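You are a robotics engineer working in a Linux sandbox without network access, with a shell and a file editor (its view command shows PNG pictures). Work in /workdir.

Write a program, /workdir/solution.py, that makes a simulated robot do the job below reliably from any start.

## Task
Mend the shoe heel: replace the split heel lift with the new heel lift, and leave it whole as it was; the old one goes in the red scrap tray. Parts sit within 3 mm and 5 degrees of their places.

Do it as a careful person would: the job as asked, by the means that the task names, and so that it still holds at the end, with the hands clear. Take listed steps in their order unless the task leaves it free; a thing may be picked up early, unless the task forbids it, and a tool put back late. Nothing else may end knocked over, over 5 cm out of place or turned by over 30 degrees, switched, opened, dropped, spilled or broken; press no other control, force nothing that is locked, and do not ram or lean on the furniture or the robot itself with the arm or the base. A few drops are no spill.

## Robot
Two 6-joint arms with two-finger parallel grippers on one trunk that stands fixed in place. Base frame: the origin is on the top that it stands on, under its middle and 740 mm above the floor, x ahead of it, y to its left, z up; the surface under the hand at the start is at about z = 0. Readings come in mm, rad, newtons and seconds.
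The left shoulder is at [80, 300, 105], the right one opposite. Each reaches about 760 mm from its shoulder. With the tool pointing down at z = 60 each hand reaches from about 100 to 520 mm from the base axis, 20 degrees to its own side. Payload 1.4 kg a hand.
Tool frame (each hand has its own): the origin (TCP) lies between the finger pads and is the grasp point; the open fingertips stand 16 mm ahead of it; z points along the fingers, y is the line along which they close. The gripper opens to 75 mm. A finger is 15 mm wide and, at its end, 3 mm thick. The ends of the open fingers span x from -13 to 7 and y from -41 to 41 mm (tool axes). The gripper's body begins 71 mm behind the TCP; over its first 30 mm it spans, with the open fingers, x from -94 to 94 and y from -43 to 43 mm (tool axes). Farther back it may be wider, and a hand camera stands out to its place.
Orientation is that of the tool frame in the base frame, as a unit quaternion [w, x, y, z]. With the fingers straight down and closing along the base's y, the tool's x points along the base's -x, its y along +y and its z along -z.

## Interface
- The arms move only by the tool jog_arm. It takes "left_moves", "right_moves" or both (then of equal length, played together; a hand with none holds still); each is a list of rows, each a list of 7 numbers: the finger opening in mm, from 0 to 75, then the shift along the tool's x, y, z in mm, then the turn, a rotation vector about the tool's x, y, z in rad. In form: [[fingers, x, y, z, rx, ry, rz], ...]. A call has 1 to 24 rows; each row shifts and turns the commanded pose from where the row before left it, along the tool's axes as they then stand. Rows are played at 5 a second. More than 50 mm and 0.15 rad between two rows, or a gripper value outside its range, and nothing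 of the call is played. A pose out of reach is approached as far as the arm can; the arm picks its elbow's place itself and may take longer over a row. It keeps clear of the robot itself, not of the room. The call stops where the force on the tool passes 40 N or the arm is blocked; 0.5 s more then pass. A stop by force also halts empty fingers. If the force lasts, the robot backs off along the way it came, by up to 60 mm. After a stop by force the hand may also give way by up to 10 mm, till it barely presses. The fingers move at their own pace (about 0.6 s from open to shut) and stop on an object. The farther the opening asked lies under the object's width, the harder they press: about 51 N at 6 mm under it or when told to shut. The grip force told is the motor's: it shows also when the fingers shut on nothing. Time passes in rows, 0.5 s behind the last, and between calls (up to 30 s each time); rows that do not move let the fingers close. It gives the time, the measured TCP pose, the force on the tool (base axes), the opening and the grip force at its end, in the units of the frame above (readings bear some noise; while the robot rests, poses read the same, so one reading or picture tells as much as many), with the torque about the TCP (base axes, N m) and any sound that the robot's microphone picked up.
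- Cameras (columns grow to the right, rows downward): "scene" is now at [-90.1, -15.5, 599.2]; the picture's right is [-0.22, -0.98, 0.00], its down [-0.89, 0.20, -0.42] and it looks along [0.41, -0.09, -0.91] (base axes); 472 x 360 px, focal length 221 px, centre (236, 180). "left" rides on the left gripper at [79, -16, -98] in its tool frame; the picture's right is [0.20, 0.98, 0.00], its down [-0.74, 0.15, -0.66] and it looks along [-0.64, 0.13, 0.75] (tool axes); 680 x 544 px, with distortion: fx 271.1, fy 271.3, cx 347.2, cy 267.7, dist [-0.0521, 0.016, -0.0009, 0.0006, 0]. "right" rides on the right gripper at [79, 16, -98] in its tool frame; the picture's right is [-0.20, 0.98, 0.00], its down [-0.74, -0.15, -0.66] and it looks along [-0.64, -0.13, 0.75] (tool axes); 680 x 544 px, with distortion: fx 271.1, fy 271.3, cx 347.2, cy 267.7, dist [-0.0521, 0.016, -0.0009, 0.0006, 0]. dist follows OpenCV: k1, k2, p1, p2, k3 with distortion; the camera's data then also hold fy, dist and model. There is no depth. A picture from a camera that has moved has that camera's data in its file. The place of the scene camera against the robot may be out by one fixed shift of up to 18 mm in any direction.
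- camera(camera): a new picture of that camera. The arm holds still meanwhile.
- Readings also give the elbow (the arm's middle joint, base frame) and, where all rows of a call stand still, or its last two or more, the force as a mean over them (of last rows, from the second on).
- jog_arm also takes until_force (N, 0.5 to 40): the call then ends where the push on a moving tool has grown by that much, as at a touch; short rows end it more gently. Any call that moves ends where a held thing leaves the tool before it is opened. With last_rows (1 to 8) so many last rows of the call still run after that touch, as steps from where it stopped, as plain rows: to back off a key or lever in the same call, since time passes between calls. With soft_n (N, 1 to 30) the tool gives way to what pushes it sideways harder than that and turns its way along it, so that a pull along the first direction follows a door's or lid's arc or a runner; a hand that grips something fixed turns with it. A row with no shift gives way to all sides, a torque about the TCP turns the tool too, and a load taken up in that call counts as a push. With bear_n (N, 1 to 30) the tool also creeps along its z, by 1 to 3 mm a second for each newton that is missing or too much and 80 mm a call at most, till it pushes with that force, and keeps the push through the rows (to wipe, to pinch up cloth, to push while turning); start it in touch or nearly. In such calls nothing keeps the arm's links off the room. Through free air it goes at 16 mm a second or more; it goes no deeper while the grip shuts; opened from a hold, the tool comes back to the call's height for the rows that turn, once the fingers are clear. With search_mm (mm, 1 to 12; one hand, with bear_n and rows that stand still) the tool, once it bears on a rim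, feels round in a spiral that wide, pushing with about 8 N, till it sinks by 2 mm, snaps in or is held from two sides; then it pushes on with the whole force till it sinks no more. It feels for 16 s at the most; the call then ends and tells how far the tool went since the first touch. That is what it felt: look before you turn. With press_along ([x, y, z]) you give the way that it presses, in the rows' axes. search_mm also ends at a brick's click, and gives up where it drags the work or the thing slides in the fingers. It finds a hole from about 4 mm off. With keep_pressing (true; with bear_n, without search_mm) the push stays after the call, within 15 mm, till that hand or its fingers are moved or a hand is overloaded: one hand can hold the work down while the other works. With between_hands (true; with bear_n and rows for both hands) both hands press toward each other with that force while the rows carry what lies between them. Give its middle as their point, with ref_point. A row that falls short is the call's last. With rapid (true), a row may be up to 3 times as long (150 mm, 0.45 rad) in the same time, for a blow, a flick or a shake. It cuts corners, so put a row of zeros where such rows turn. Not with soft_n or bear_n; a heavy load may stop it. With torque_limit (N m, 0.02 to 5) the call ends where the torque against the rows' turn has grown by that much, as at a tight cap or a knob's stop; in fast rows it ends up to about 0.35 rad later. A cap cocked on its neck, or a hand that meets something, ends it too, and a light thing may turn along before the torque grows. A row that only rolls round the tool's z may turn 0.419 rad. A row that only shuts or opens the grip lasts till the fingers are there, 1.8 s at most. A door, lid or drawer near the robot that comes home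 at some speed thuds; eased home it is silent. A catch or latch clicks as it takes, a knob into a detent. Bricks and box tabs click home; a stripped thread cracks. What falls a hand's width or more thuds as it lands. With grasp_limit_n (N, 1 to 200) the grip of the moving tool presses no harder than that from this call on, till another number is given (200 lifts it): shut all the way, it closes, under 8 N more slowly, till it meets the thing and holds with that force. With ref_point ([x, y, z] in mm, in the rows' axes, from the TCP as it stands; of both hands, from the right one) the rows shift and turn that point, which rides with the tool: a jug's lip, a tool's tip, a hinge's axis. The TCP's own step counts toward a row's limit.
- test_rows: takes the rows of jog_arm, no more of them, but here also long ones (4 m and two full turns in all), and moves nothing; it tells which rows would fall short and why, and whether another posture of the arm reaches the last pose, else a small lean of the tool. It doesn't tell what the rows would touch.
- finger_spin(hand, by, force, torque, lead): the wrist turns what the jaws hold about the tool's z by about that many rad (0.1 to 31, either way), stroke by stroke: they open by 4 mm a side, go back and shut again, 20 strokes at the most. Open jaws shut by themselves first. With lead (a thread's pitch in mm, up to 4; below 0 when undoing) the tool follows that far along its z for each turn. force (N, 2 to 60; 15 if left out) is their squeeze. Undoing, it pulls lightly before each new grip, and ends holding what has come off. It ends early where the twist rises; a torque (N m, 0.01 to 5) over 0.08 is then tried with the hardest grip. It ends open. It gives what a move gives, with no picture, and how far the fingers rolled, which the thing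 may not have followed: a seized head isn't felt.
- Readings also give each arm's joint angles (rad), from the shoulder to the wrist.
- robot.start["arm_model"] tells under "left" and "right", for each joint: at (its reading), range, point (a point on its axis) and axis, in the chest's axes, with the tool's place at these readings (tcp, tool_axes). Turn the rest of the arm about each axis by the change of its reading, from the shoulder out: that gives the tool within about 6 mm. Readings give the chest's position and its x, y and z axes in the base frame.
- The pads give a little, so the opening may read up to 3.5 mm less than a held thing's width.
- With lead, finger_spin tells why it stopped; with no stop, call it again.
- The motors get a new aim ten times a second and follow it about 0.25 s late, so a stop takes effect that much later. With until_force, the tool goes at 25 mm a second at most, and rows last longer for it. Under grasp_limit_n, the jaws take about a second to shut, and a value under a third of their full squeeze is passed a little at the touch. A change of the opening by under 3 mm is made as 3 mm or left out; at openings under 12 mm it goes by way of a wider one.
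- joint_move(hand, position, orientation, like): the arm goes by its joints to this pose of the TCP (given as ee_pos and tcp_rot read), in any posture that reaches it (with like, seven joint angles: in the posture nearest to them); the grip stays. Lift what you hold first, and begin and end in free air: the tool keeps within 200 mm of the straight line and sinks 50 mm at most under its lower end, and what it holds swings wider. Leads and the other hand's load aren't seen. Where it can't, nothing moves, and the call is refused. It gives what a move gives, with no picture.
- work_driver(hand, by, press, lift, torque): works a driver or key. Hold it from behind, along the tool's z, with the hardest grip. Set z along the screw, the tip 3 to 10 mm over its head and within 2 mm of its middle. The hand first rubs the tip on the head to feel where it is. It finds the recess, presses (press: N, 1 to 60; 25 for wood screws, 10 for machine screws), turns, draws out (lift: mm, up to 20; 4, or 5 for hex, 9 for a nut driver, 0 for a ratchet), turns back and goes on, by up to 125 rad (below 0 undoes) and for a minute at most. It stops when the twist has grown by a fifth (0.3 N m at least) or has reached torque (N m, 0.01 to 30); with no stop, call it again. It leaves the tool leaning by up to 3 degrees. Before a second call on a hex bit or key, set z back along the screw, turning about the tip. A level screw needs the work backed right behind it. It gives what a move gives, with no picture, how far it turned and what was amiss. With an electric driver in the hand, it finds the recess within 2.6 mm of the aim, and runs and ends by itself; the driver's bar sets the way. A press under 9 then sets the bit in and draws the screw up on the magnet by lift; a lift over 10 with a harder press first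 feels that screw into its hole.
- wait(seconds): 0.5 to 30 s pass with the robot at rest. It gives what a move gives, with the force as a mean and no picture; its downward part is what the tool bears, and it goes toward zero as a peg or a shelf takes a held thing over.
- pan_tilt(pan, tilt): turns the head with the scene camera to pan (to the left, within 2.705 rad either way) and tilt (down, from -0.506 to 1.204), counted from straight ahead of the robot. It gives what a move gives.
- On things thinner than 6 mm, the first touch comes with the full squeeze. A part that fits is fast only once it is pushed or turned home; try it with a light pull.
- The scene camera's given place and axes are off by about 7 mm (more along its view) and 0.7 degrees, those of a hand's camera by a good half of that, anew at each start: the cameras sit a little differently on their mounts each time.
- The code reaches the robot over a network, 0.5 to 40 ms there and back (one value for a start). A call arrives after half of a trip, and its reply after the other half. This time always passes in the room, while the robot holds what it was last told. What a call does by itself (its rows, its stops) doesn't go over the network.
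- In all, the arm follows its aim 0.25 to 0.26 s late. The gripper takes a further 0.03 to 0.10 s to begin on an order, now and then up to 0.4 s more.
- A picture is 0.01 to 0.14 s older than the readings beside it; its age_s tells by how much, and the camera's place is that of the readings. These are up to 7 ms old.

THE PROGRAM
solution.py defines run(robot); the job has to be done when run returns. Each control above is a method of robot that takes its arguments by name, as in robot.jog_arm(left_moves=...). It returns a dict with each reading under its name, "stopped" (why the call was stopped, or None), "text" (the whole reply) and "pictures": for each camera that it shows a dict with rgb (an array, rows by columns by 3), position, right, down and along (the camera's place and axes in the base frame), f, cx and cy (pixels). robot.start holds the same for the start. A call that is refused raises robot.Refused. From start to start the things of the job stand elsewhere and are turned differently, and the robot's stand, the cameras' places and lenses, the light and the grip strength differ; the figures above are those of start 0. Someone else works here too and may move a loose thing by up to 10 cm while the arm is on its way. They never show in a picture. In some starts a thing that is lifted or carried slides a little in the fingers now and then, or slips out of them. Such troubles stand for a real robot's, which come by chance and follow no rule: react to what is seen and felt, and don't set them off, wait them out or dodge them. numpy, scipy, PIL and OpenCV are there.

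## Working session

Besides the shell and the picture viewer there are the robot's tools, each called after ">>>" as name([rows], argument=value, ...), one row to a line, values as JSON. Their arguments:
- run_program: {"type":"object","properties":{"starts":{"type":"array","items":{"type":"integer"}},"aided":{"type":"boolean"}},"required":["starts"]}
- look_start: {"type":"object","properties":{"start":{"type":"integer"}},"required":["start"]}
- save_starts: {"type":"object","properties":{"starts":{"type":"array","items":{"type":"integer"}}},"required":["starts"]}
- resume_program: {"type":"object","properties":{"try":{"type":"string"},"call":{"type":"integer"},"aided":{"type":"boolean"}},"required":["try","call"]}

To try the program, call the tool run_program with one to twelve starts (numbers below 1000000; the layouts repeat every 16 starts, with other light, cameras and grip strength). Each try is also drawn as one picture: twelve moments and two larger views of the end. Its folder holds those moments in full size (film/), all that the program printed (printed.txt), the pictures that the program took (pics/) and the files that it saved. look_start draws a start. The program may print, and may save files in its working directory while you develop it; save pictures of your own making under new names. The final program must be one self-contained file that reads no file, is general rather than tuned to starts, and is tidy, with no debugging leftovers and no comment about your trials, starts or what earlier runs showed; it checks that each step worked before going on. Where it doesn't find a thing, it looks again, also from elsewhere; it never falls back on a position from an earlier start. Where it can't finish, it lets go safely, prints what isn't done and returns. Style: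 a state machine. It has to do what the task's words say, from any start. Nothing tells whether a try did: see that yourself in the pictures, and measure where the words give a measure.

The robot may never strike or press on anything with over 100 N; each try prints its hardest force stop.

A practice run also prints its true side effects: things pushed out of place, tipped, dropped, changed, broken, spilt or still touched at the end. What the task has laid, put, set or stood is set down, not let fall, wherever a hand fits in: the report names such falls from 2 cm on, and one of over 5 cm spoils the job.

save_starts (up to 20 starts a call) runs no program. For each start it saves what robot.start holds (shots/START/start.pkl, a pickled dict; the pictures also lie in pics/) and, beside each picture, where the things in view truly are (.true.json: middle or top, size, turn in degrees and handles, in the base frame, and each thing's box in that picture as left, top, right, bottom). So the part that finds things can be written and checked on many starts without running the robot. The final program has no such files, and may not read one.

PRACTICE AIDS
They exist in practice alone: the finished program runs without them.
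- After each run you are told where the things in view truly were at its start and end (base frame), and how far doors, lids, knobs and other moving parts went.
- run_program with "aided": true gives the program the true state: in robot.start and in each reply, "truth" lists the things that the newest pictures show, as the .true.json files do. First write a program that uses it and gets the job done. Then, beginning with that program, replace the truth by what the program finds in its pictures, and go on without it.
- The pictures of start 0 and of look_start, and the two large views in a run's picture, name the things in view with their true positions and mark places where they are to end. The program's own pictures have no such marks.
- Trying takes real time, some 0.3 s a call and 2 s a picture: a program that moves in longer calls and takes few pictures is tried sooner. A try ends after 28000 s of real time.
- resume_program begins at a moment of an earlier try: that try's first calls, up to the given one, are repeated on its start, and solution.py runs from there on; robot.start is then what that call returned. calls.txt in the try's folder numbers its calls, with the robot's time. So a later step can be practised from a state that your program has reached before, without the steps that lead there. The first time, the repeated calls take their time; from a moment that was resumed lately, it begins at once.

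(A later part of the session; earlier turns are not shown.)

```bash
cd /workdir && cat src/a_geom.py src/b_model.py src/c_fit.py
```

```text
"""Mend a shoe heel: swap its split lift for the new one and put the rest of the heel back.

The rubber tip and the sound lift are drawn off the pins and parked, the split lift goes in the red tray,
and the new lift, the sound lift and the tip go back on; the tip is pressed until it clicks.
Things are found by fitting their outlines to pictures. Lengths are in millimetres, angles in radians.
"""
from collections import Counter, namedtuple
from contextlib import suppress
from itertools import cycle, product

import cv2
import numpy as np
from scipy.ndimage import minimum_filter1d, uniform_filter1d
from scipy.optimize import least_squares
from scipy.spatial.transform import Rotation

DEG = np.pi / 180
X, Y, Z = np.eye(3)


# ---------------------------------------------------------------- frames

def unit(v):
    return v / np.maximum(np.linalg.norm(v, axis=-1, keepdims=True), 1e-9)


def frame(shift=(0, 0, 0), turn=(0, 0, 0)):
    """A 4 x 4 pose from a shift and a rotation vector."""
    pose = np.eye(4)
    pose[:3, :3] = cv2.Rodrigues(np.array(turn, float))[0]
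    pose[:3, 3] = shift
    return pose


def frame_of_axes(origin, x, y, z):
    u, _, vt = np.linalg.svd(np.array([x, y, z], float).T)
    pose = frame(origin)
    pose[:3, :3] = u @ vt
    return pose


def inverse(pose):
    return np.linalg.inv(pose)


def carry(pose, points):
    return np.asarray(points, float) @ pose[:3, :3].T + pose[:3, 3]


def turn_of(matrix):
    return Rotation.from_matrix(matrix[:3, :3]).as_rotvec()


def gap(a, b):
    """Shift and turn that lead from pose a to pose b, in the axes of a."""
    step = inverse(a) @ b
    return np.r_[step[:3, 3], turn_of(step)]


def size(step, shift, turn):
    """How long a step is, counted in the given shift or turn."""
    return max(np.linalg.norm(step[:3]) / shift, np.linalg.norm(step[3:]) / turn)


def wrapped(angle):
    return (angle + np.pi) % (2 * np.pi) - np.pi


def raised(pose, height):
    return frame(Z * height) @ pose


def heading(pose):
    return np.arctan2(pose[1, 0], pose[0, 0])


def tilt(pose):
    return np.arccos(np.clip(pose[2, 2], -1, 1))


def level(pose, height):
    """The same place and heading, lying flat at the given height."""
    return frame([*pose[:2, 3], height], Z * heading(pose))


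def pointing_down(place, way, pitch=0.0):
    """A tool pose with the fingers down, leaning forward by pitch; its camera is at the back."""
    return frame(place, Z * way) @ frame(turn=Y * (np.pi - pitch))


def spread(shift, turn):
    """Standard deviations of a pose: millimetres and degrees in, millimetres and radians out."""
    return np.r_[np.broadcast_to(shift, 3), np.broadcast_to(turn, 3) * DEG]


# ---------------------------------------------------------------- shapes (millimetres)
# A part's origin is on its underside between its holes; x runs to its straight front, z up.
# The stand's origin is on the heel seat between the pins, with the same axes.
# A tint is brightness, red over green and green over blue, as logarithms against the table's wood;
# a part has a lowest and a highest one. Its clarity is the least score with which its outline shows.
# An edge point is a row: place, tangent, expected colour step outward (zero: any), rounding radius.

Block = namedtuple('Block', 'pose low high rounding')
Part = namedtuple('Part', 'name length width height holes clarity tint')
TIP = Part('rubber heel tip', 56.2, 54.0, 11.5, False, 0.85, ((-2.4, -0.36, -0.48), (-0.45, -0.05, -0.14)))
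SOUND = Part('sound heel lift', 57.5, 56.0, 12.0, True, 0.78, ((-1.0, 0.08, -0.12), (0.15, 0.45, 0.36)))
SPLIT = Part('split heel lift', 58.0, 58.0, 12.0, True, 0.85, ((-0.9, -0.34, -0.42), (0.35, -0.08, -0.14)))
NEW = Part('new heel lift', 58.0, 58.0, 12.0, True, 0.81, ((-0.1, -0.3, -0.17), (0.75, 0.1, 0.2)))
SEAT = Part('heel seat', 59.2, 60.2, 5.3, False, 0.0, ((-2.6, -0.5, -0.6), (0.2, 0.7, 0.4)))
WORN, MENDED = [SPLIT, SOUND, TIP], [NEW, SOUND, TIP]

FRONT = 27.1
PIN_X, PIN_RADIUS, PIN_TOP, HOLE_RADIUS = 12.0, 2.0, 31.0, 2.6
SEAT_Z, ON_PINS = 102.0, 27.5
PLATE_BACK, PLATE_FRONT, PLATE_HALF, PLATE_HEIGHT, PLATE_ROUNDING = -41.2, 98.9, 60.0, 10.2, 3.8
BOLTS, BOLT_RADIUS, BOLT_HEIGHT = [(x, y) for x in (-28.3, 85.8) for y in (-47.1, 47.1)], 4.7, 13.3
TRAY_HALF, TRAY_WALL, TRAY_HEIGHT, TRAY_FLOOR = (70.0, 65.0), 8.0, 30.0, 4.0

# Where the cameras are meant to sit on the tools, and the outline that each sees of its two
# fingers: from the outer base over the tip to the inner base, y counted outward from the pad.
MOUNTS = {'left': frame([78.6, -16.4, -98.1], [-0.5994, -0.4875, 1.304]),
          'right': frame([78.6, 16.4, -98.1], [-0.5146, -0.6329, 1.6899])}
FINGERS = np.array([[[6.5, 24.5, -51.6], [6.4, 7.5, -10.7], [6.6, 2.4, 16.9],
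                     [6.3, -0.2, 16.0], [-7.8, -0.2, 15.3], [-34.0, 0.4, -23.8]],
                    [[9.2, 20.0, -48.0], [9.0, 5.9, -13.5], [8.2, 1.9, 14.4],
                     [6.6, 0.0, 15.5], [-5.1, 0.2, 15.6], [-36.3, 0.2, -25.2]]])
FINGER_LENGTH, FINGER_HALF, PAD_GIVE = 16.0, 6.5, 0.9
# Cuts through a finger, which flares into a long fin: z, least x, greatest x, thickness.
FINGER_SECTIONS = [(16, -7, 7, 2.5), (-11, -26, 9, 7.5), (-32, -42, 9, 17), (-45, -62, 10, 22),
                   (-54, -88, 12, 25), (-71, -88, 12, 25)]
WIDE = 75.0
# How far above a part's underside the fingertips grip it: on the table, and on the heel.
LOOSE_GRIP_ROOM, STACK_GRIP_ROOM = 1.8, {TIP: 3.0, SOUND: 3.0, SPLIT: 4.5}

ANY = np.zeros(3)
DARK_INSIDE = unit(np.ones(3))
GREY_ON_WOOD = unit(np.array([1.0, 0.45, 0.0]))


def height_of(stack):
    return sum(part.height for part in stack)


def centre_of(part):
    return np.array([FRONT - part.length / 2, 0, part.height / 2])


def heel_shape(part):
    """Points and outward normals round a heel lift."""
    half = part.width / 2
    centre = FRONT - part.length + half
    across, along = np.linspace(-0.92, 0.92, 14) * half, np.linspace(centre + 2, FRONT - 2, 7)
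    angle = np.linspace(92, 268, 24) * DEG
    rays = np.c_[np.cos(angle), np.sin(angle)]
    flat = np.vstack([np.c_[np.full(14, FRONT), across], np.c_[along[::-1], np.full(7, half)],
                      rays * half + [centre, 0], np.c_[along, np.full(7, -half)]])
    return flat, np.vstack([np.tile([1, 0], (14, 1)), np.tile([0, 1], (7, 1)), rays, np.tile([0, -1], (7, 1))])


def ring_shape(x, y, radius):
    angle = np.arange(8) * 45 * DEG
    rays = np.c_[np.cos(angle), np.sin(angle)]
    return rays * radius + [x, y], rays


def box_shape(back, front, half, count=16, corner=7):
    along = np.linspace(back + corner, front - corner, count)
    across, one = np.linspace(corner - half, half - corner, count), np.ones(count)
    flat = np.vstack([np.c_[front * one, across], np.c_[along, half * one],
                      np.c_[back * one, across], np.c_[along, -half * one]])
    return flat, np.repeat([[1, 0], [0, 1], [-1, 0], [0, -1]], count, axis=0)


def facing(shape, eye):
    flat, normals = shape
    return (unit(eye[:2] - flat) * normals).sum(axis=1)


def edge_rows(shape, height, step=ANY, radius=0.0):
    """Edge points along a level outline."""
    flat, normals = shape
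    one = np.ones(len(flat))
    return np.c_[flat, height * one, -normals[:, 1], normals[:, 0], 0 * one, np.outer(one, step), radius * one]


def solid_of(shape, bottom, top, pose=np.eye(4)):
    """The planes (normal, distance) round an upright prism."""
    flat, normals = shape
    planes = np.vstack([np.c_[normals, np.zeros(len(flat)), (flat * normals).sum(axis=1)],
                        [0, 0, 1, top], [0, 0, -1, -bottom]])
    normals = planes[:, :3] @ pose[:3, :3].T
    return np.c_[normals, planes[:, 3] + normals @ pose[:3, 3]]


def part_model(part, holes=True, squash=np.eye(3)):
    """A loose part: its upper rim, its holes and the near side of its lower rim."""
    shape = heel_shape(part)

    def model(eye):
        edges = [edge_rows(shape, part.height), edge_rows(shape, 0.0)[facing(shape, eye) > 0.3]]
        if part.holes and holes:
            edges += [edge_rows(ring_shape(x, 0, HOLE_RADIUS), part.height, DARK_INSIDE) for x in (-PIN_X, PIN_X)]
        edges = np.vstack(edges)
        edges[:, 0:3] = edges[:, 0:3] @ squash
        return edges, []
    return model


def stand_model(stack):
    """The stand's plate and bolts, the heel seat, the parts stacked on it and the pins."""
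    round_ = PLATE_ROUNDING
    plate = box_shape(PLATE_BACK + round_, PLATE_FRONT - round_, PLATE_HALF - round_)
    seat = heel_shape(SEAT)

    def model(eye):
        near, side = facing(plate, eye) > 0, facing(seat, eye)
        edges = [edge_rows(plate, round_ - SEAT_Z, GREY_ON_WOOD, round_)[near],
                 edge_rows(plate, PLATE_HEIGHT - round_ - SEAT_Z, GREY_ON_WOOD, round_)[~near],
                 edge_rows(seat, -SEAT.height, 0.5 * DARK_INSIDE)[side > 0.1]]
        edges += [edge_rows(ring_shape(x, y, BOLT_RADIUS), BOLT_HEIGHT - SEAT_Z, -DARK_INSIDE) for x, y in BOLTS]
        hiding = [solid_of(box_shape(-36.0, 250.0, 37.0, 2), -75.0, -SEAT.height - 0.5),
                  solid_of(seat, -SEAT.height, 0.0)]
        for k, part in enumerate(stack):
            shape, bottom = heel_shape(part), height_of(stack[:k])
            edges.append(edge_rows(shape, bottom)[facing(shape, eye) > 0.2])
            hiding.append(solid_of(shape, bottom, bottom + part.height))
        if stack:
            edges.append(edge_rows(heel_shape(stack[-1]), height_of(stack)))
        else:
            edges.append(edge_rows(seat, 0.0, 0.5 * DARK_INSIDE)[side < -0.05])
        edges += [[x, 0, z, 0, 0, way, *ANY, PIN_RADIUS] for z in np.arange(height_of(stack) + 2, PIN_TOP - 6, 2.5)
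                  for x in (-PIN_X, PIN_X) for way in (-1, 1)]
        return np.vstack(edges), hiding
    return model


def finger_outlines(hand, opening):
    """Each finger's side of the tool and its outline."""
    sides = (-1, 1) if hand == 'left' else (1, -1)
    return [(side, (outline + Y * opening / 2) * [1, side, 1]) for side, outline in zip(sides, FINGERS)]


def finger_model(hand, opening):
    edges = [[*(a + share * (b - a)), *(unit(b - a) * side), *DARK_INSIDE, 0]
             for side, outline in finger_outlines(hand, opening)
             for a, b, count in zip(outline, outline[1:], (12, 8, 2, 3, 14))
             for share in (np.arange(count) + 0.7) / (count + 0.4)]
    return lambda eye: (np.array(edges), [])


def corners_of(low, high):
    return np.array([[x, y, z] for x in (low[0], high[0]) for y in (low[1], high[1]) for z in (low[2], high[2])], float)


def outline_of(part):
    """Points round the lower and the upper rim of a part."""
    flat = heel_shape(part)[0]
    return np.vstack([np.c_[flat, np.full(len(flat), height)] for height in (0.0, part.height)])


def gripper_points(hand, opening):
    """Points on the fingers, the gripper's body and its camera."""
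    sections = [[[x, y + opening / 2, z] for x in np.linspace(front, back, 5) for y in (0, thickness)]
                for z, front, back, thickness in FINGER_SECTIONS]
    finger = np.vstack([*sections, *((np.array(a) + b) / 2 for a, b in zip(sections, sections[1:]))])
    body = [[x, y, z] for x in np.linspace(-94, 8, 5) for y in (-43, -15, 15, 43) for z in (-71, -101, -140)]
    camera = MOUNTS[hand][:3, 3] + corners_of((-16, -16, -26), (16, 16, 6))
    return np.vstack([finger, finger * [1, -1, 1], body, camera, camera[::2] - 35 * X])


def shoe_blocks(stand):
    """The plate, less the room that fingertips can do without, and the shoe from heel to toe."""
    return [Block(stand, (PLATE_BACK + 5, 5 - PLATE_HALF, -SEAT_Z), (PLATE_FRONT - 5, PLATE_HALF - 5, 5 - SEAT_Z), 0.0),
            Block(stand, (-2, 0, 15 - SEAT_Z), (45, 0, 0), 36.0),
            Block(stand, (45, -32, -62), (85, 32, 15), 6.0),
            Block(stand, (125, 0, -45), (180, 0, 36), 50.0)]


def heel_blocks(stand, stack):
    """The pins and the stack."""
    return [Block(stand, (-PIN_X, 0, 0), (PIN_X, 0, PIN_TOP - 3), 4.0),
            Block(stand, (-20, -19, 0), (FRONT - 8, 19, height_of(stack)), 10.0)]


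def tray_blocks(tray):
    """The tray's four walls."""
    x, y = np.array(TRAY_HALF) - TRAY_WALL / 2
    ends = [((-x, -y), (x, -y)), ((-x, y), (x, y)), ((-x, -y), (-x, y)), ((x, -y), (x, y))]
    return [Block(tray, (*a, 0), (*b, TRAY_HEIGHT - 5), 0.0) for a, b in ends]


def clearance(points, blocks):
    """The least distance of points from blocks that are rounded in plan."""
    distances = [np.inf]
    for block in blocks:
        local = carry(inverse(block.pose), points).reshape(-1, 3)
        x, y, z = np.maximum(block.low - local, local - block.high).T
        distances.append(corner_distance(corner_distance(x, y) - block.rounding, z).min())
    return min(distances)


def corner_distance(a, b):
    return np.hypot(np.maximum(a, 0), np.maximum(b, 0)) + np.minimum(np.maximum(a, b), 0)


def finger_room(in_hand):
    """How far above the underside of a held part the fingers end."""
    return carry(inverse(in_hand), [[x, 0, FINGER_LENGTH] for x in (-FINGER_HALF, FINGER_HALF)])[:, 2].min()


def grip_on(part, turn, pitch, room=LOOSE_GRIP_ROOM):
    """The tool's pose on a part: across its sides near the pins, or from its front to its back."""
    x = 6.0 if abs(np.cos(turn)) > 0.5 else centre_of(part)[0]
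    tips = [x, 0, room + FINGER_HALF * abs(np.sin(pitch))]
    return pointing_down(tips, turn, pitch) @ frame(-Z * FINGER_LENGTH)


def touch_on(place, way, pitch):
    """The tool's pose with the lowest corner of its shut fingers on a place."""
    return pointing_down(place, way, pitch) @ frame([-FINGER_HALF * np.sign(pitch), 0, -FINGER_LENGTH])
# ---------------------------------------------------------------- fitting outlines to pictures

# A fit's score is the mean clarity of its edges; marks is that of the edges with a known colour step alone.
Fit = namedtuple('Fit', 'pose score count marks')
WOOD = np.array([4.7, 0.35, 0.42])
TABLE_SAMPLES = np.array([[x, y, 0.0] for x in range(-60, 600, 12) for y in range(-600, 700, 12)])


class Shot:
    """A picture with its lens, the camera's pose as read, and its colour gradients."""

    def __init__(self, picture, pose=None, shade=0.0):
        self.shade = shade
        self.rgb = cv2.GaussianBlur(np.asarray(picture['rgb'], np.float32), (0, 0), 0.7)
        self.height, self.width = self.rgb.shape[:2]
        self.focal = np.array([picture['f'], picture.get('fy', picture['f'])], float)
        self.centre = np.array([picture['cx'], picture['cy']], float)
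        self.dist = np.array(picture.get('dist', np.zeros(5)), float)
        given = frame_of_axes(*(picture[key] for key in ('position', 'right', 'down', 'along')))
        self.pose = given if pose is None else pose
        light = cv2.GaussianBlur(self.rgb.mean(axis=2), (0, 0), 5)[..., None] + 25
        self.slopes = [cv2.Sobel(self.rgb, -1, *order) / (8 * light) for order in ((1, 0), (0, 1))]
        self.covered = np.zeros((self.height, self.width), np.uint8)
        tints = np.log(self.rgb + 6) @ np.array([[1 / 3, 1, 0], [1 / 3, -1, 1], [1 / 3, 0, -1]], np.float32)
        pixels = self.project(carry(inverse(self.pose), TABLE_SAMPLES))
        table = sample(tints, pixels)
        table = table[self.is_open(pixels) & (np.abs(table - WOOD) < [1.0, 0.22, 0.25]).all(axis=1)]
        self.tints = tints - np.float32(np.median(table, axis=0) if len(table) > 20 else WOOD)

    def project(self, points):
        """Pixels of points given in the camera's frame."""
        flat = np.clip(points[..., :2] / np.maximum(points[..., 2:], 1.0), -3, 3)
        k1, k2, p1, p2, k3 = self.dist
        x, y = flat[..., 0], flat[..., 1]
        r = x * x + y * y
        gain = 1 + r * (k1 + r * (k2 + r * k3))
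        bent = np.stack([x * gain + 2 * p1 * x * y + p2 * (r + 2 * x * x),
                         y * gain + 2 * p2 * x * y + p1 * (r + 2 * y * y)], axis=-1)
        return np.where(points[..., 2:] > 1.0, bent * self.focal + self.centre, -1000.0)

    def is_open(self, pixels, border=3):
        """Which pixels lie in the picture and are not covered."""
        size = np.array([self.width, self.height])
        inside = ((pixels >= border) & (pixels < size - border)).all(axis=-1)
        at = np.clip(np.round(pixels), 0, size - 1).astype(int)
        return inside & (self.covered[at[..., 1], at[..., 0]] == 0)

    def cover(self, points):
        """Leave out of account what lies within the outline of points given in the camera's frame."""
        hull = cv2.convexHull(np.round(self.project(points)).astype(np.int32))
        cv2.fillConvexPoly(self.covered, hull, 1)
        cv2.polylines(self.covered, [hull], True, 1, 7)

    def top_tint(self, part, pose):
        """The tint of the upper face of a part at a pose in the camera's frame."""
        flat = np.vstack([heel_shape(part)[0] * share for share in (0.2, 0.6, 0.8)])
        pixels = self.project(carry(pose, np.c_[flat, np.full(len(flat), part.height)]))
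        return np.median(sample(self.tints, pixels), axis=0)

    def edge_strength(self, pixels, normals, steps):
        """How clearly an edge with the given normal and colour step shows at rows of pixels."""
        du, dv = (sample(slope, pixels) for slope in self.slopes)
        nu, nv = normals[:, None, :1], normals[:, None, 1:]
        across, along = du * nu + dv * nv, dv * nu - du * nv
        signed = np.einsum('nkc,nc->nk', across, steps)
        strength = np.where(steps.any(axis=1)[:, None], signed, np.linalg.norm(across, axis=2))
        return np.maximum(strength - 0.5 * np.linalg.norm(along, axis=2), 0)


def sample(image, pixels):
    where = np.asarray(pixels, np.float32)
    rows = where.reshape(len(where), -1, 2)
    values = cv2.remap(image, rows, None, cv2.INTER_LINEAR, borderMode=cv2.BORDER_REPLICATE)
    return values.reshape(where.shape[:-1] + image.shape[2:])


def clarity(strength):
    return strength ** 2 / (strength ** 2 + 0.03 ** 2)


def behind(eye, points, solid):
    """Which points a convex solid, given by its planes, hides from the eye."""
    start = solid[:, :3] @ eye - solid[:, 3] + 0.4
    rate = (points - eye) @ solid[:, :3].T
    crossing = -start / np.where(np.abs(rate) < 1e-9, 1e-9, rate)
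    enters = np.where(rate < 0, crossing, 0).max(axis=1)
    leaves = np.where(rate >= 0, crossing, 1).min(axis=1)
    return enters < np.minimum(leaves, 1)


class Outline:
    """The edges of a model that a picture can show when the model is near a given pose."""

    def __init__(self, shot, model, pose):
        self.shot = shot
        eye = inverse(pose)[:3, 3]
        edges, solids = model(eye)
        outward = unit(np.cross(edges[:, 0:3] - eye, edges[:, 3:6]))
        edges[:, 0:3] += outward * edges[:, 9:10]
        self.keep = shot.is_open(shot.project(carry(pose, edges[:, 0:3])))
        for solid in solids:
            self.keep &= ~behind(eye, edges[:, 0:3], solid)
        edges = edges[self.keep]
        self.points, self.tangents, self.steps = edges[:, 0:3], edges[:, 3:6], edges[:, 6:9]

    def place(self, pose):
        """Pixels and outward normals of the edge points."""
        pixels = self.shot.project(carry(pose, self.points))
        ahead = unit(self.shot.project(carry(pose, self.points + 0.1 * self.tangents)) - pixels)
        return pixels, np.c_[-ahead[:, 1], ahead[:, 0]]

    def motion(self, pose, pixels):
        """How the pixels move with a small shift and turn of the model."""
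        moves = [np.broadcast_to(axis, self.points.shape) for axis in (X, Y, Z)]
        moves += [np.cross(axis, self.points) for axis in (X, Y, Z)]
        moved = self.shot.project(carry(pose, self.points + 1e-4 * np.array(moves)))
        return (moved - pixels).transpose(1, 2, 0) / 1e-4

    def clarities(self, pose):
        pixels, normals = self.place(pose)
        near = pixels[:, None] + np.array([-0.5, 0, 0.5])[:, None] * normals[:, None]
        return clarity(self.shot.edge_strength(near, normals, self.steps).max(axis=1))

    def offsets(self, pixels, normals, reach):
        """Distance along each normal to the best edge in reach, and how clear that edge is."""
        away = np.arange(-reach - 0.5, reach + 0.6, 0.5)
        line = pixels[:, None] + away[:, None] * normals[:, None]
        strength = self.shot.edge_strength(line, normals, self.steps)
        left, middle, right = strength[:, :-2], strength[:, 1:-1], strength[:, 2:]
        peaks = np.where((middle > left) & (middle >= right), middle, 0)
        best = (np.sqrt(peaks) * np.exp(-(away[1:-1] / reach) ** 2)).argmax(axis=1)
        pick = np.arange(len(best)), best
        curve = np.minimum(left[pick] - 2 * middle[pick] + right[pick], -1e-9)
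        fine = np.clip(0.25 * (left[pick] - right[pick]) / curve, -0.25, 0.25)
        return away[1:-1][best] + fine, clarity(peaks[pick])

    def likely_starts(self, guess, sigma, reach, count):
        """Poses that put the outline on the best matching shifts in the picture."""
        pixels, normals = self.place(guess)
        line = np.arange(-reach, reach + 1, 1.5)
        shifts = np.stack(np.meshgrid(line, line), axis=-1).reshape(-1, 2)
        strength = self.shot.edge_strength(pixels[:, None] + shifts, normals, self.steps)
        votes = cv2.GaussianBlur(clarity(strength).mean(axis=0).reshape(len(line), -1), (0, 0), 0.8)
        peaks = np.where(votes == cv2.dilate(votes, np.ones((3, 3))), votes, 0).ravel()
        motion = self.motion(guess, pixels).reshape(-1, 6)
        solver = np.linalg.solve(motion.T @ motion + np.diag(sigma ** -2.0), motion.T)
        steps = [solver @ np.tile(shifts[i], len(pixels)) for i in np.argsort(-peaks)[:count]]
        return [guess @ frame(step[:3], step[3:]) for step in steps]

    def refine(self, pose, guess, sigma, reaches):
        """Pull the outline onto the picture's edges."""
        prior = np.diag(sigma ** -2.0)
        for reach in reaches:
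            pixels, normals = self.place(pose)
            offset, clear = self.offsets(pixels, normals, reach)
            motion = np.einsum('nd,ndk->nk', normals, self.motion(pose, pixels))
            step, scale = np.zeros(6), 0.3 * reach
            for _ in range(3):
                weight = clear / (scale ** 2 + (offset - motion @ step) ** 2) / 3
                firmness = motion.T @ (motion * weight[:, None]) + prior
                step = np.linalg.solve(firmness, motion.T @ (weight * offset) - prior @ gap(guess, pose))
            pose = pose @ frame(step[:3], step[3:])
        return pose


def fit_model(shot, model, guess, sigma, reach, tries=8):
    """The model's pose in the camera's frame near a guess, or None if too little of it is in view."""
    outline = Outline(shot, model, guess)
    if len(outline.points) < 20:
        return None
    starts = [guess] + outline.likely_starts(guess, sigma, reach, 3)
    outline = Outline(shot, model, starts[1])
    if len(outline.points) < 20:
        return None

    def merit(pose):
        return outline.clarities(pose).sum() - 0.7 * np.sum((gap(guess, pose) / sigma) ** 2)

    best = max((outline.refine(start, guess, sigma, (7, 5, 3, 2)) for start in starts), key=merit)
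    dice = np.random.default_rng(0)
    for _ in range(tries):
        step = dice.normal(size=6) * np.minimum(sigma, spread(2.5, 3.0))
        other = outline.refine(best @ frame(step[:3], step[3:]), guess, sigma, (7, 5, 3, 2))
        best = max(best, other, key=merit)
    outline = Outline(shot, model, best)
    if len(outline.points) < 20:
        return None
    pose = outline.refine(best, guess, sigma, (2, 1.5, 1.5))
    clear, marked = outline.clarities(pose), outline.steps.any(axis=1)
    return Fit(pose, clear.mean(), len(clear), clear[marked].mean() if marked.any() else 1.0)


def best_of(fits):
    return max(filter(None, fits), key=lambda fit: fit.score, default=None)


def scores(fit, least):
    return fit is not None and fit.score >= least
```

```bash
cd /workdir && cat src/e_arm.py src/f_hand.py
```

```text
# ---------------------------------------------------------------- the arms

# For each joint: a run that gets it moving against its friction, and a step too small to be worth making.
RUN_UP = np.array([0.012, 0.016, 0.016, 0.02, 0.025, 0.03])
DEAD_STEP = np.array([0.001, 0.001, 0.001, 0.002, 0.002, 0.004])


class Trouble(Exception):
    """A step did not work out."""


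class NoWay(Trouble):
    """A move cannot be made, and nothing has moved."""


class Chain:
    """The six joints of one arm."""

    def __init__(self, start, side):
        model = start['arm_model'][side]
        chest = frame_of_axes(start['chest position'], *start['chest axes'])
        self.used = [k for k, axis in enumerate(model['axis']) if np.any(axis)]
        self.home = np.array(model['at'])[self.used]
        self.stops = np.array(model['range'])[self.used].T
        self.offset = np.zeros(6)  # how far the joints truly are from what their motors read
        self.points = carry(chest, model['point'])[self.used]
        self.axes = unit(np.array(model['axis'])[self.used]) @ chest[:3, :3].T
        self.tool = chest @ frame_of_axes(model['tcp'], *model['tool_axes'])
        self.foot = self.points[0] * [1, 1, 0]

    def forward(self, joints):
        """The tool's pose, and how it shifts and turns with each joint."""
        pose, axes, points = np.eye(4), [], []
        for axis, point, angle in zip(self.axes, self.points, joints - self.home):
            axes.append(pose[:3, :3] @ axis)
            points.append(carry(pose, point))
            link = frame(turn=axis * angle)
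            link[:3, 3] = point - link[:3, :3] @ point
            pose = pose @ link
        pose = pose @ self.tool
        return pose, np.vstack([np.cross(axes, pose[:3, 3] - np.array(points)).T, np.array(axes).T])

    def pose(self, joints):
        return self.forward(joints)[0]

    def bearing(self, place):
        return np.arctan2(place[1] - self.foot[1], place[0] - self.foot[0])

    def seed(self, goal):
        """The usual posture, swung toward a goal and rolled to its heading."""
        joints = self.home.copy()
        joints[0] += (self.bearing(goal[:3, 3]) - self.bearing(self.tool[:3, 3])) * self.axes[0, 2]
        pose, rates = self.forward(joints)
        joints[5] += wrapped(heading(goal) - heading(pose)) * np.sign(rates[5, 5])
        return joints

    def limits(self, margin):
        return self.stops + self.offset + [[margin], [-margin]]

    def miss(self, joints, goal, lever):
        """How far a posture leaves the tool from a goal, a turn counted by a lever, and the rates of that."""
        pose, rates = self.forward(joints)
        weight = np.repeat([1.0, lever], 3)
        return weight * np.r_[pose[:3, 3] - goal[:3, 3], turn_of(pose @ inverse(goal))], rates * weight[:, None]

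    def solve(self, goal, joints=None, margin=0.04):
        """Joint angles for a pose that keep a margin from their limits, or None."""
        joints = self.seed(goal) if joints is None else joints
        for _ in range(25):
            error, rates = self.miss(joints, goal, 200.0)
            if np.abs(error).max() < 0.01:
                return joints if (joints == np.clip(joints, *self.limits(margin))).all() else None
            step = np.linalg.solve(rates.T @ rates + 25 * np.eye(6), rates.T @ error)
            joints = joints - step * min(1, 0.4 / np.abs(step).max())
        return None

    def nearest(self, goal, joints=None, margin=0.04):
        """Joint angles for a pose; where the limits forbid it, for its place and as much of its turn as they allow."""
        exact = self.solve(goal, joints, margin)
        if exact is not None:
            return exact
        start = np.clip(self.seed(goal) if joints is None else joints, *self.limits(margin + 0.01))
        return least_squares(lambda angles: self.miss(angles, goal, 20.0)[0], start,
                             lambda angles: self.miss(angles, goal, 20.0)[1], self.limits(margin + 0.005)).x


class Arm:
    """One arm, with what is known of how far friction lets its joints trail."""

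    def __init__(self, robot, side):
        self.robot, self.side = robot, side
        self.chain = Chain(robot.start, side)
        self.lag = np.outer([-1, 1], [0.006, 0.02, 0.017, 0.02, 0.016, 0.014])
        self.fingers = WIDE
        self.aim = None
        self.sounds = ''
        self.reply = robot.start

    def reading(self, name):
        return np.array(self.reply[f'{self.side}_{name}'], float)

    @property
    def motors(self):
        return self.reading('joint angles')[self.chain.used]

    @property
    def joints(self):
        return self.motors + self.chain.offset

    @property
    def tool(self):
        return self.chain.pose(self.joints)

    def push(self):
        """How hard the tool presses on things; what the joints' friction adds is a few newtons."""
        return np.linalg.norm(self.reading('mean force' if f'{self.side}_mean force' in self.reply else 'ft_force'))

    def trim(self, seen, height):
        """Correct the joints' offsets by a thing that is seen at a pose but lies level at a known height."""
        tool, rates = self.chain.forward(self.joints)
        rise = rates[2] + np.cross(rates[3:].T, seen[:3, 3] - tool[:3, 3])[:, 2]
        doubt = np.array([1.5, 0.4 * DEG, 0.4 * DEG])
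        rates = np.vstack([rise, rates[3:5]]) / doubt[:, None]
        error = np.r_[height - seen[2, 3], np.cross(seen[:3, 2], Z)[:2]] / doubt
        firmness = np.diag((np.array([1, 0.7, 1, 2, 2, 1]) * DEG) ** -2)
        self.chain.offset = self.chain.offset + np.linalg.solve(rates.T @ rates + firmness, rates.T @ error)

    def relax(self):
        """Aim the motors at where they are, which ends any push and makes the commanded pose known."""
        aim = self.chain.pose(self.motors + self.lag.mean(axis=0))
        x, y, z, w = Rotation.from_matrix(aim[:3, :3]).as_quat().tolist()
        self.reply = self.robot.joint_move(hand=self.side, position=aim[:3, 3].tolist(), orientation=[w, x, y, z],
                                           like=self.reading('joint angles').tolist())
        self.aim = aim

    def send(self, steps, **options):
        rows = [[float(self.fingers), *map(float, step)] for step in steps]
        self.reply = self.robot.jog_arm(**{f'{self.side}_moves': rows}, **options)
        self.sounds += str(self.reply.get('heard') or '')

    def jog(self, steps):
        self.send(steps)
        if self.reply['stopped'] or 'out of reach' in self.reply['text']:
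            self.aim = None
            raise Trouble(f"the {self.side} hand stopped: {self.reply['stopped'] or 'out of reach'}")

    def command(self, postures, stride):
        """Lead the motors' aim through postures and let the joints come to rest."""
        if self.aim is None:
            self.relax()
        steps, start = [], self.chain.solve(self.aim, self.motors, -1)
        for posture in postures:
            ends = [self.chain.pose(start + share * (posture - start)) for share in np.linspace(0, 1, 9)]
            longest = max(size(gap(a, b), stride, 0.14) for a, b in zip(ends, ends[1:]))
            for share in np.linspace(0, 1, int(8.2 * longest) + 2)[1:]:
                pose = self.chain.pose(start + share * (posture - start))
                steps.append(gap(self.aim, pose))
                self.aim = pose
            start = posture
        steps += [np.zeros(6)] * 2
        for first in range(0, len(steps), 24):
            self.jog(steps[first:first + 24])

    def follow(self, postures, stride=40.0, free=True):
        """Go through postures, aiming each joint ahead by as much as it trails. A move in free air tells how much."""
        aims, last, was = [], self.joints, np.zeros(6)
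        for posture in postures:
            run = posture - last
            way = np.sign(run) * (np.abs(run) > DEAD_STEP)
            lead = self.lag.mean(axis=0) + way * (self.lag[1] - self.lag[0]) / 2 - self.chain.offset
            if (way != was).any() and np.abs(run).max() > 0.05:
                aims.append(last + run * 0.025 / np.abs(run).max() + lead)
            aims.append(posture + lead)
            last, was = posture, way
        self.command(np.clip(aims, *(self.chain.stops + [[0.005], [-0.005]])), stride)
        if not free:
            return
        if size(gap(self.tool, self.chain.pose(last)), 6, 3 * DEG) > 1:
            self.aim = None
            if self.push() > 10:
                raise Trouble(f'the {self.side} hand met something')
        for row, moved in zip(self.lag, (run < -0.5 * RUN_UP, run > 0.5 * RUN_UP)):
            row[moved] += 0.5 * np.clip(last - self.joints, -0.015, 0.015)[moved]
        self.lag = np.clip(self.lag, [[-0.045], [-0.01]], [[0.01], [0.045]])

    def posture(self, goal, joints=None):
        joints = self.chain.nearest(goal, self.joints if joints is None else joints, 0.0)
        if size(gap(self.chain.pose(joints), goal), 3, 8 * DEG) > 1:
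            raise NoWay(f'the {self.side} hand cannot reach')
        return joints

    def line(self, start, goal, stride):
        """Postures along the straight way from a posture to a pose."""
        origin, postures = self.chain.pose(start), [start]
        step = gap(origin, goal)
        for share in np.linspace(0, 1, int(size(step, stride, 0.12)) + 2)[1:]:
            postures.append(self.posture(origin @ frame(share * step[:3], share * step[3:]), postures[-1]))
        return postures[1:]

    def glide(self, goal, stride=15.0, free=True):
        self.follow(self.line(self.joints, goal, stride), stride + 20, free)

    def approach(self, goal):
        """Come down on a pose with a run-up in every joint: friction spoils smaller steps."""
        end = self.posture(goal)
        run = self.posture(raised(goal, 12)) - end
        self.follow([end + np.where(run > -DEAD_STEP, 1, -1) * np.maximum(np.abs(run), RUN_UP), end])

    def ease(self):
        """End a push where the hand stands."""
        self.follow([self.joints], free=False)

    def grip(self, opening):
        self.fingers = opening
        self.jog(np.zeros((3, 6)))
# ---------------------------------------------------------------- the hands

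LOW_THINGS = 30.0  # height of what may lie anywhere on the table
SAFE_GAP = 22.0  # room that a travelling hand keeps
HAND_SHADE = 1.0  # how much the hand's shadow may darken a tint


class World:
    """What is known of the things on the table."""

    def __init__(self):
        self.stack = list(WORN)
        self.lying = {}  # loose parts and their poses
        self.lost = {}  # parts that are not where they should be, and where they were last
        self.tray = None
        self.scrapped = False
        self.fixed = [Block(np.eye(4), (0, 0, 0), (0, 0, 700), 45.0)]

    def doubt(self, part):
        """Count a lying part as lost until it is seen again; gives its last pose."""
        self.lost[part] = self.lying[part][:3, 3]
        return self.lying.pop(part)

    def on_shoe(self, part):
        return part in self.lying and self.lying[part][2, 3] > SEAT_Z / 2

    def covers(self, upper, lower):
        if upper not in self.lying or lower not in self.lying:
            return False
        shift = carry(self.lying[upper], centre_of(upper)) - carry(self.lying[lower], centre_of(lower))
        return np.linalg.norm(shift[:2]) < 52 and shift[2] > 3

    def is_vacant(self, pose):
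        """Whether a part could lie at a pose: nothing else is known to be there."""
        return (clearance(pose[:3, 3], self.fixed) > 0
                and all(size(gap(other, pose), 7, 20 * DEG) > 1 for other in self.lying.values()))

    def accept_scrap(self):
        """Count the split lift as scrapped if it lies flat in the tray; tells whether it does."""
        pose = self.lying.get(SPLIT)
        if pose is not None and tilt(pose) < 12 * DEG:
            self.scrapped = np.abs(carry(inverse(self.tray) @ pose, centre_of(SPLIT)))[:2].max() < 42
        if self.scrapped:
            del self.lying[SPLIT]
        return self.scrapped


class Hand(Arm):
    """An arm with its camera and the part that it holds."""

    def __init__(self, robot, side, world):
        super().__init__(robot, side)
        self.world = world
        self.outward = 1 if side == 'left' else -1
        self.mount = MOUNTS[side]
        self.stand = self.at_heel = None
        self.held = self.in_hand = None
        self.resting = False
        world.fixed.append(Block(frame(self.chain.foot), (0, 0, 0), (0, 0, 160), 55.0))

    # ---- seeing

    def calibrate(self, picture):
        """Find how the camera sits from where it sees the open fingers."""
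        fit = fit_model(Shot(picture), finger_model(self.side, WIDE), inverse(MOUNTS[self.side]), spread(4, 0.4), 20)
        if scores(fit, 0.7):
            self.mount = inverse(fit.pose)
        return scores(fit, 0.7)

    def look(self, measure=True):
        """A picture without the gripper; the pose of a held part is measured anew and the part left out too."""
        picture = self.robot.camera(camera=self.side)['pictures'][self.side]
        shot, back = Shot(picture, self.tool @ self.mount, HAND_SHADE), inverse(self.mount)
        opening = self.reading('opening')
        shot.cover(carry(back, corners_of((-45, -60, -110), (25, 60, -62))))
        if self.held:
            if measure:
                self.see_held(shot)
            shot.cover(carry(back @ self.in_hand, outline_of(self.held)))
        for side, outline in finger_outlines(self.side, opening):
            root = corners_of((-36, opening / 2, -66), (10, opening / 2 + 25, -66)) * [1, side, 1]
            shot.cover(carry(back, np.vstack([outline, root])))
        return shot

    def see_held(self, shot):
        """Measure how the part sits in the fingers; rubber is as much narrower as they squash it."""
        part, across = self.held, self.in_hand[1, :3]
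        full = part.width if abs(across[1]) > 0.7 else part.length
        squash = np.eye(3) - np.outer(across, across) * max(1 - (self.reading('opening') + PAD_GIVE) / full, 0)
        model = part_model(part, squash=squash)
        fit = fit_model(shot, model, inverse(self.mount) @ self.in_hand, spread(3, 4), 12)
        if not scores(fit, 0.8):
            swung = [inverse(self.mount) @ frame(Z * 12, Y * angle * DEG) @ frame(-Z * 12) @ self.in_hand
                     for angle in (-30, -15, 0, 15, 30)]
            other = best_of(fit_model(shot, model, pose, spread(6, 8), 24) for pose in swung)
            fit = other if fit is None or scores(other, fit.score + 0.06) else fit
        if not scores(fit, 0.6):
            raise Trouble(f'the {part.name} does not show in the fingers')
        self.in_hand = self.mount @ fit.pose

    def see_stand(self, shot, stack, whole=False, search=False):
        """Measure where the stand is. It is level, so a view of the whole also tells how the hand is really turned."""
        sigma, reach = (spread(4.5, [2.5, 2.5, 2]), 20) if whole else (spread(2.5, [0.4, 0.4, 2]), 12)
        fit = fit_model(shot, stand_model(stack), inverse(shot.pose) @ self.stand, sigma, reach)
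        if search and not scores(fit, 0.9):
            fit = best_of([fit, sight_stand(shot, stack, self.stand[:3, 3], 90)])
        if not scores(fit, 0.75 if whole else 0.68) or fit.count < 60:
            return False
        if whole:
            self.trim(shot.pose @ fit.pose, SEAT_Z)
            shot.pose = self.tool @ self.mount
        seen = shot.pose @ fit.pose
        self.stand = level(seen, seen[2, 3])
        return True

    def see_part(self, shot, part, near):
        """The pose of a part that should lie close to a known pose, or None."""
        fit = fit_model(shot, part_model(part), inverse(shot.pose) @ near, spread(4, 4), 16)
        if not scores(fit, 0.65) or tint_error(shot.top_tint(part, fit.pose), part, shot.shade) > 1:
            return None
        pose = shot.pose @ fit.pose
        return pose if fit.score > 0.75 or size(gap(near, pose), 5, 5 * DEG) < 1 else None

    # ---- finding the way

    def obstacles(self, goal=None):
        """What the hand keeps clear of, but for a part that it goes for and what that part lies on."""
        world = self.world
        blocks = world.fixed + [Block(pose, (0, 0, 0), (0, 0, part.height), 36.0) for part, pose in world.lying.items()
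                                if part != goal and not world.covers(goal, part)]
        if self.stand is not None:
            blocks += tray_blocks(world.tray) + heel_blocks(self.stand, world.stack)
            blocks += [] if world.on_shoe(goal) else shoe_blocks(self.stand)
        return blocks

    def points(self):
        points = gripper_points(self.side, self.reading('opening'))
        return np.vstack([points, carry(self.in_hand, outline_of(self.held))]) if self.held else points

    def room_at(self, pose, points, goal=None):
        """How clear of everything the hand keeps on its way straight down to a pose; below 0 out of reach."""
        if self.chain.solve(pose) is None or self.chain.solve(raised(pose, 40)) is None:
            return -np.inf
        return clearance(carry(pose, points) + np.arange(0, 130, 15)[:, None, None] * Z, self.obstacles(goal))

    def over(self, pose, height):
        """A pose straight above another, leaning as far as the arm needs to get there."""
        return self.chain.pose(self.chain.nearest(raised(pose, max(height - pose[2, 3], 0))))

    def above(self, pose, rise):
        return self.over(pose, pose[2, 3] + rise)

    def around(self, radius, bearing, height, pitch):
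        """A pose by its distance and bearing from the arm's foot, facing away from it."""
        place = self.chain.foot + [radius * np.cos(bearing), radius * np.sin(bearing), height]
        return pointing_down(place, bearing, pitch)

    def crossing(self, postures):
        """Postures in small steps through the given ones, and the hand's points at each."""
        steps = [joints for a, b in zip(postures, postures[1:])
                 for joints in np.linspace(a, b, int(np.abs(b - a).max() / 0.06) + 2)]
        return steps, np.array([carry(self.chain.pose(joints), self.points()) for joints in steps])

    def headroom(self, points):
        return min(clearance(points, self.obstacles()), points[..., 2].min() - LOW_THINGS)

    def safe_crossing(self, start, end):
        """Postures from above one posture to above another, no higher than it takes to keep clear of everything."""
        ends, ways = [(self.chain.pose(joints), joints) for joints in (start, end)], []
        for height, draw_in in [(height, False) for height in (0, 85, 120, 155, 190, 215)] + [(190, True), (215, True)]:
            with suppress(NoWay):
                first, last = (self.posture(self.over(pose, height), joints) for pose, joints in ends)
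                inner = [self.around(260, self.chain.bearing(pose[:3, 3]), height, 20 * DEG) for pose, _ in ends]
                way = [first, *(self.posture(pose, self.chain.home) for pose in inner if draw_in), last]
                ways.append((self.headroom(self.crossing(way)[1]), way))
                if ways[-1][0] > SAFE_GAP:
                    break
        room, way = max(ways, key=lambda pair: pair[0], default=(-np.inf, None))
        if room < 3:
            raise NoWay(f'the {self.side} hand has no clear way')
        return way

    def lowered(self, way, start, end):
        """The same crossing let down wherever it has room to spare, so that a load has not far to fall."""
        steps, points = self.crossing(way)
        poses, spare = [self.chain.pose(joints) for joints in steps], np.zeros(len(steps))
        for _ in range(8):
            spare += [max(self.headroom(some - drop * Z) - SAFE_GAP, 0) for some, drop in zip(points, spare)]
        for k, joints in ((0, start), (-1, end)):
            spare[k] = min(spare[k], max(poses[k][2, 3] - self.chain.pose(joints)[2, 3], 0))
        drops = uniform_filter1d(minimum_filter1d(spare, 3), 3)
        return [self.chain.nearest(raised(pose, -drop), joints, 0.0) for pose, drop, joints in zip(poses, drops, steps)]

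    def travel(self, goal):
        """Go up, across and down to a pose."""
        start, end = self.joints, self.posture(goal, self.chain.seed(goal))
        way = self.safe_crossing(start, end)
        if self.held:
            way = self.lowered(way, start, end)
        up, down = self.line(start, self.chain.pose(way[0]), 30), self.line(end, self.chain.pose(way[-1]), 30)
        way = up + way[1:-1] + down[::-1] + [end]
        self.resting = False
        self.follow([b for a, b in zip([start] + way, way) if np.abs(b - a).max() > 0.002] or [end])
        if size(gap(self.tool, goal), 25, 15 * DEG) > 1:
            raise Trouble(f'the {self.side} hand was held back on its way')

    def rest(self):
        if not self.resting:
            self.travel(self.around(280, self.outward * 105 * DEG, 185, 15 * DEG))
            self.resting = True

    def viewpoint(self, place, view):
        """A free pose from which the camera sees a place past the shoe."""
        bearing, points = self.chain.bearing(place), self.points()
        for distance, turn, pitch in product(view.distances, view.turns, view.pitches):
            pose = pointing_down(place, bearing + turn * DEG, pitch * DEG)
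            pose = pose @ frame(-self.mount[:3, 3] - distance * np.array([-0.36, 0, 0.93]))
            ray = np.linspace(carry(pose, self.mount[:3, 3]), place, 16)[:-4]
            if (self.chain.solve(pose) is not None and clearance(carry(pose, points), self.obstacles()) > 25
                    and clearance(ray, shoe_blocks(self.stand)) > 15):
                return pose
        raise NoWay(f'the {self.side} camera cannot see the place')

    # ---- handling

    def send(self, steps, **options):
        super().send(steps, **options)
        if self.held and self.reading('opening') < self.held.width - 10:
            part, self.held, self.aim = self.held, None, None
            self.world.stack = [other for other in self.world.stack if other != part]
            self.world.lost[part] = carry(self.tool @ self.in_hand, centre_of(part) * X)
            raise Trouble(f'the {part.name} slipped out of the fingers')

    def close_on(self, part, pose):
        self.grip(0.0)
        if not -5 < self.reading('opening') - part.width < 0.6:
            raise Trouble(f'the fingers did not close on the {part.name}')
        self.held, self.in_hand = part, inverse(self.tool) @ pose

    def let_go(self, opening=WIDE):
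        """Open the fingers and draw them up clear of the part."""
        self.ease()
        self.world.lying[self.held], self.held = self.tool @ self.in_hand, None
        self.grip(opening)
        self.glide(self.above(self.tool, 35))

    def push_down(self, depth, stride=5.0):
        """Aim so far straight down; gives how far the hand stayed above that."""
        goal = raised(self.tool, -depth)
        self.glide(goal, stride, free=False)
        return self.tool[2, 3] - goal[2, 3]

    def bear_down(self, shifts, force, **options):
        """Make shifts, given in the base frame, while pushing straight down with a force."""
        axes = self.tool[:3, :3]
        self.aim = None
        steps = [np.r_[shift @ axes, 0, 0, 0] for shift in shifts]
        self.send(steps, bear_n=force, press_along=(-Z @ axes).tolist(), **options)
        self.relax()

    def press(self, force):
        """Push straight down, harder step by step, until there is a click or the force is reached."""
        start = self.tool
        for depth in range(8, 80, 7):
            if 'snap' in self.sounds or self.push() > force:
                break
            self.glide(raised(start, -depth), 5, free=False)
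        self.ease()

    def touch_down(self, most):
        """Lower the hand until something bears it."""
        lowest = self.tool[2, 3] - most
        while self.push_down(12) < 6:
            if self.tool[2, 3] < lowest:
                raise Trouble(f'nothing bears the {self.side} hand')

    def set_down(self, pose, opening=WIDE):
        """Lower the held part on to a pose until something bears it, and let go."""
        goal = pose @ inverse(self.in_hand)
        self.travel(raised(goal, 45))
        self.look()
        goal = pose @ inverse(self.in_hand)
        self.glide(raised(goal, 5), 10)
        self.touch_down(30)
        self.let_go(opening)
```

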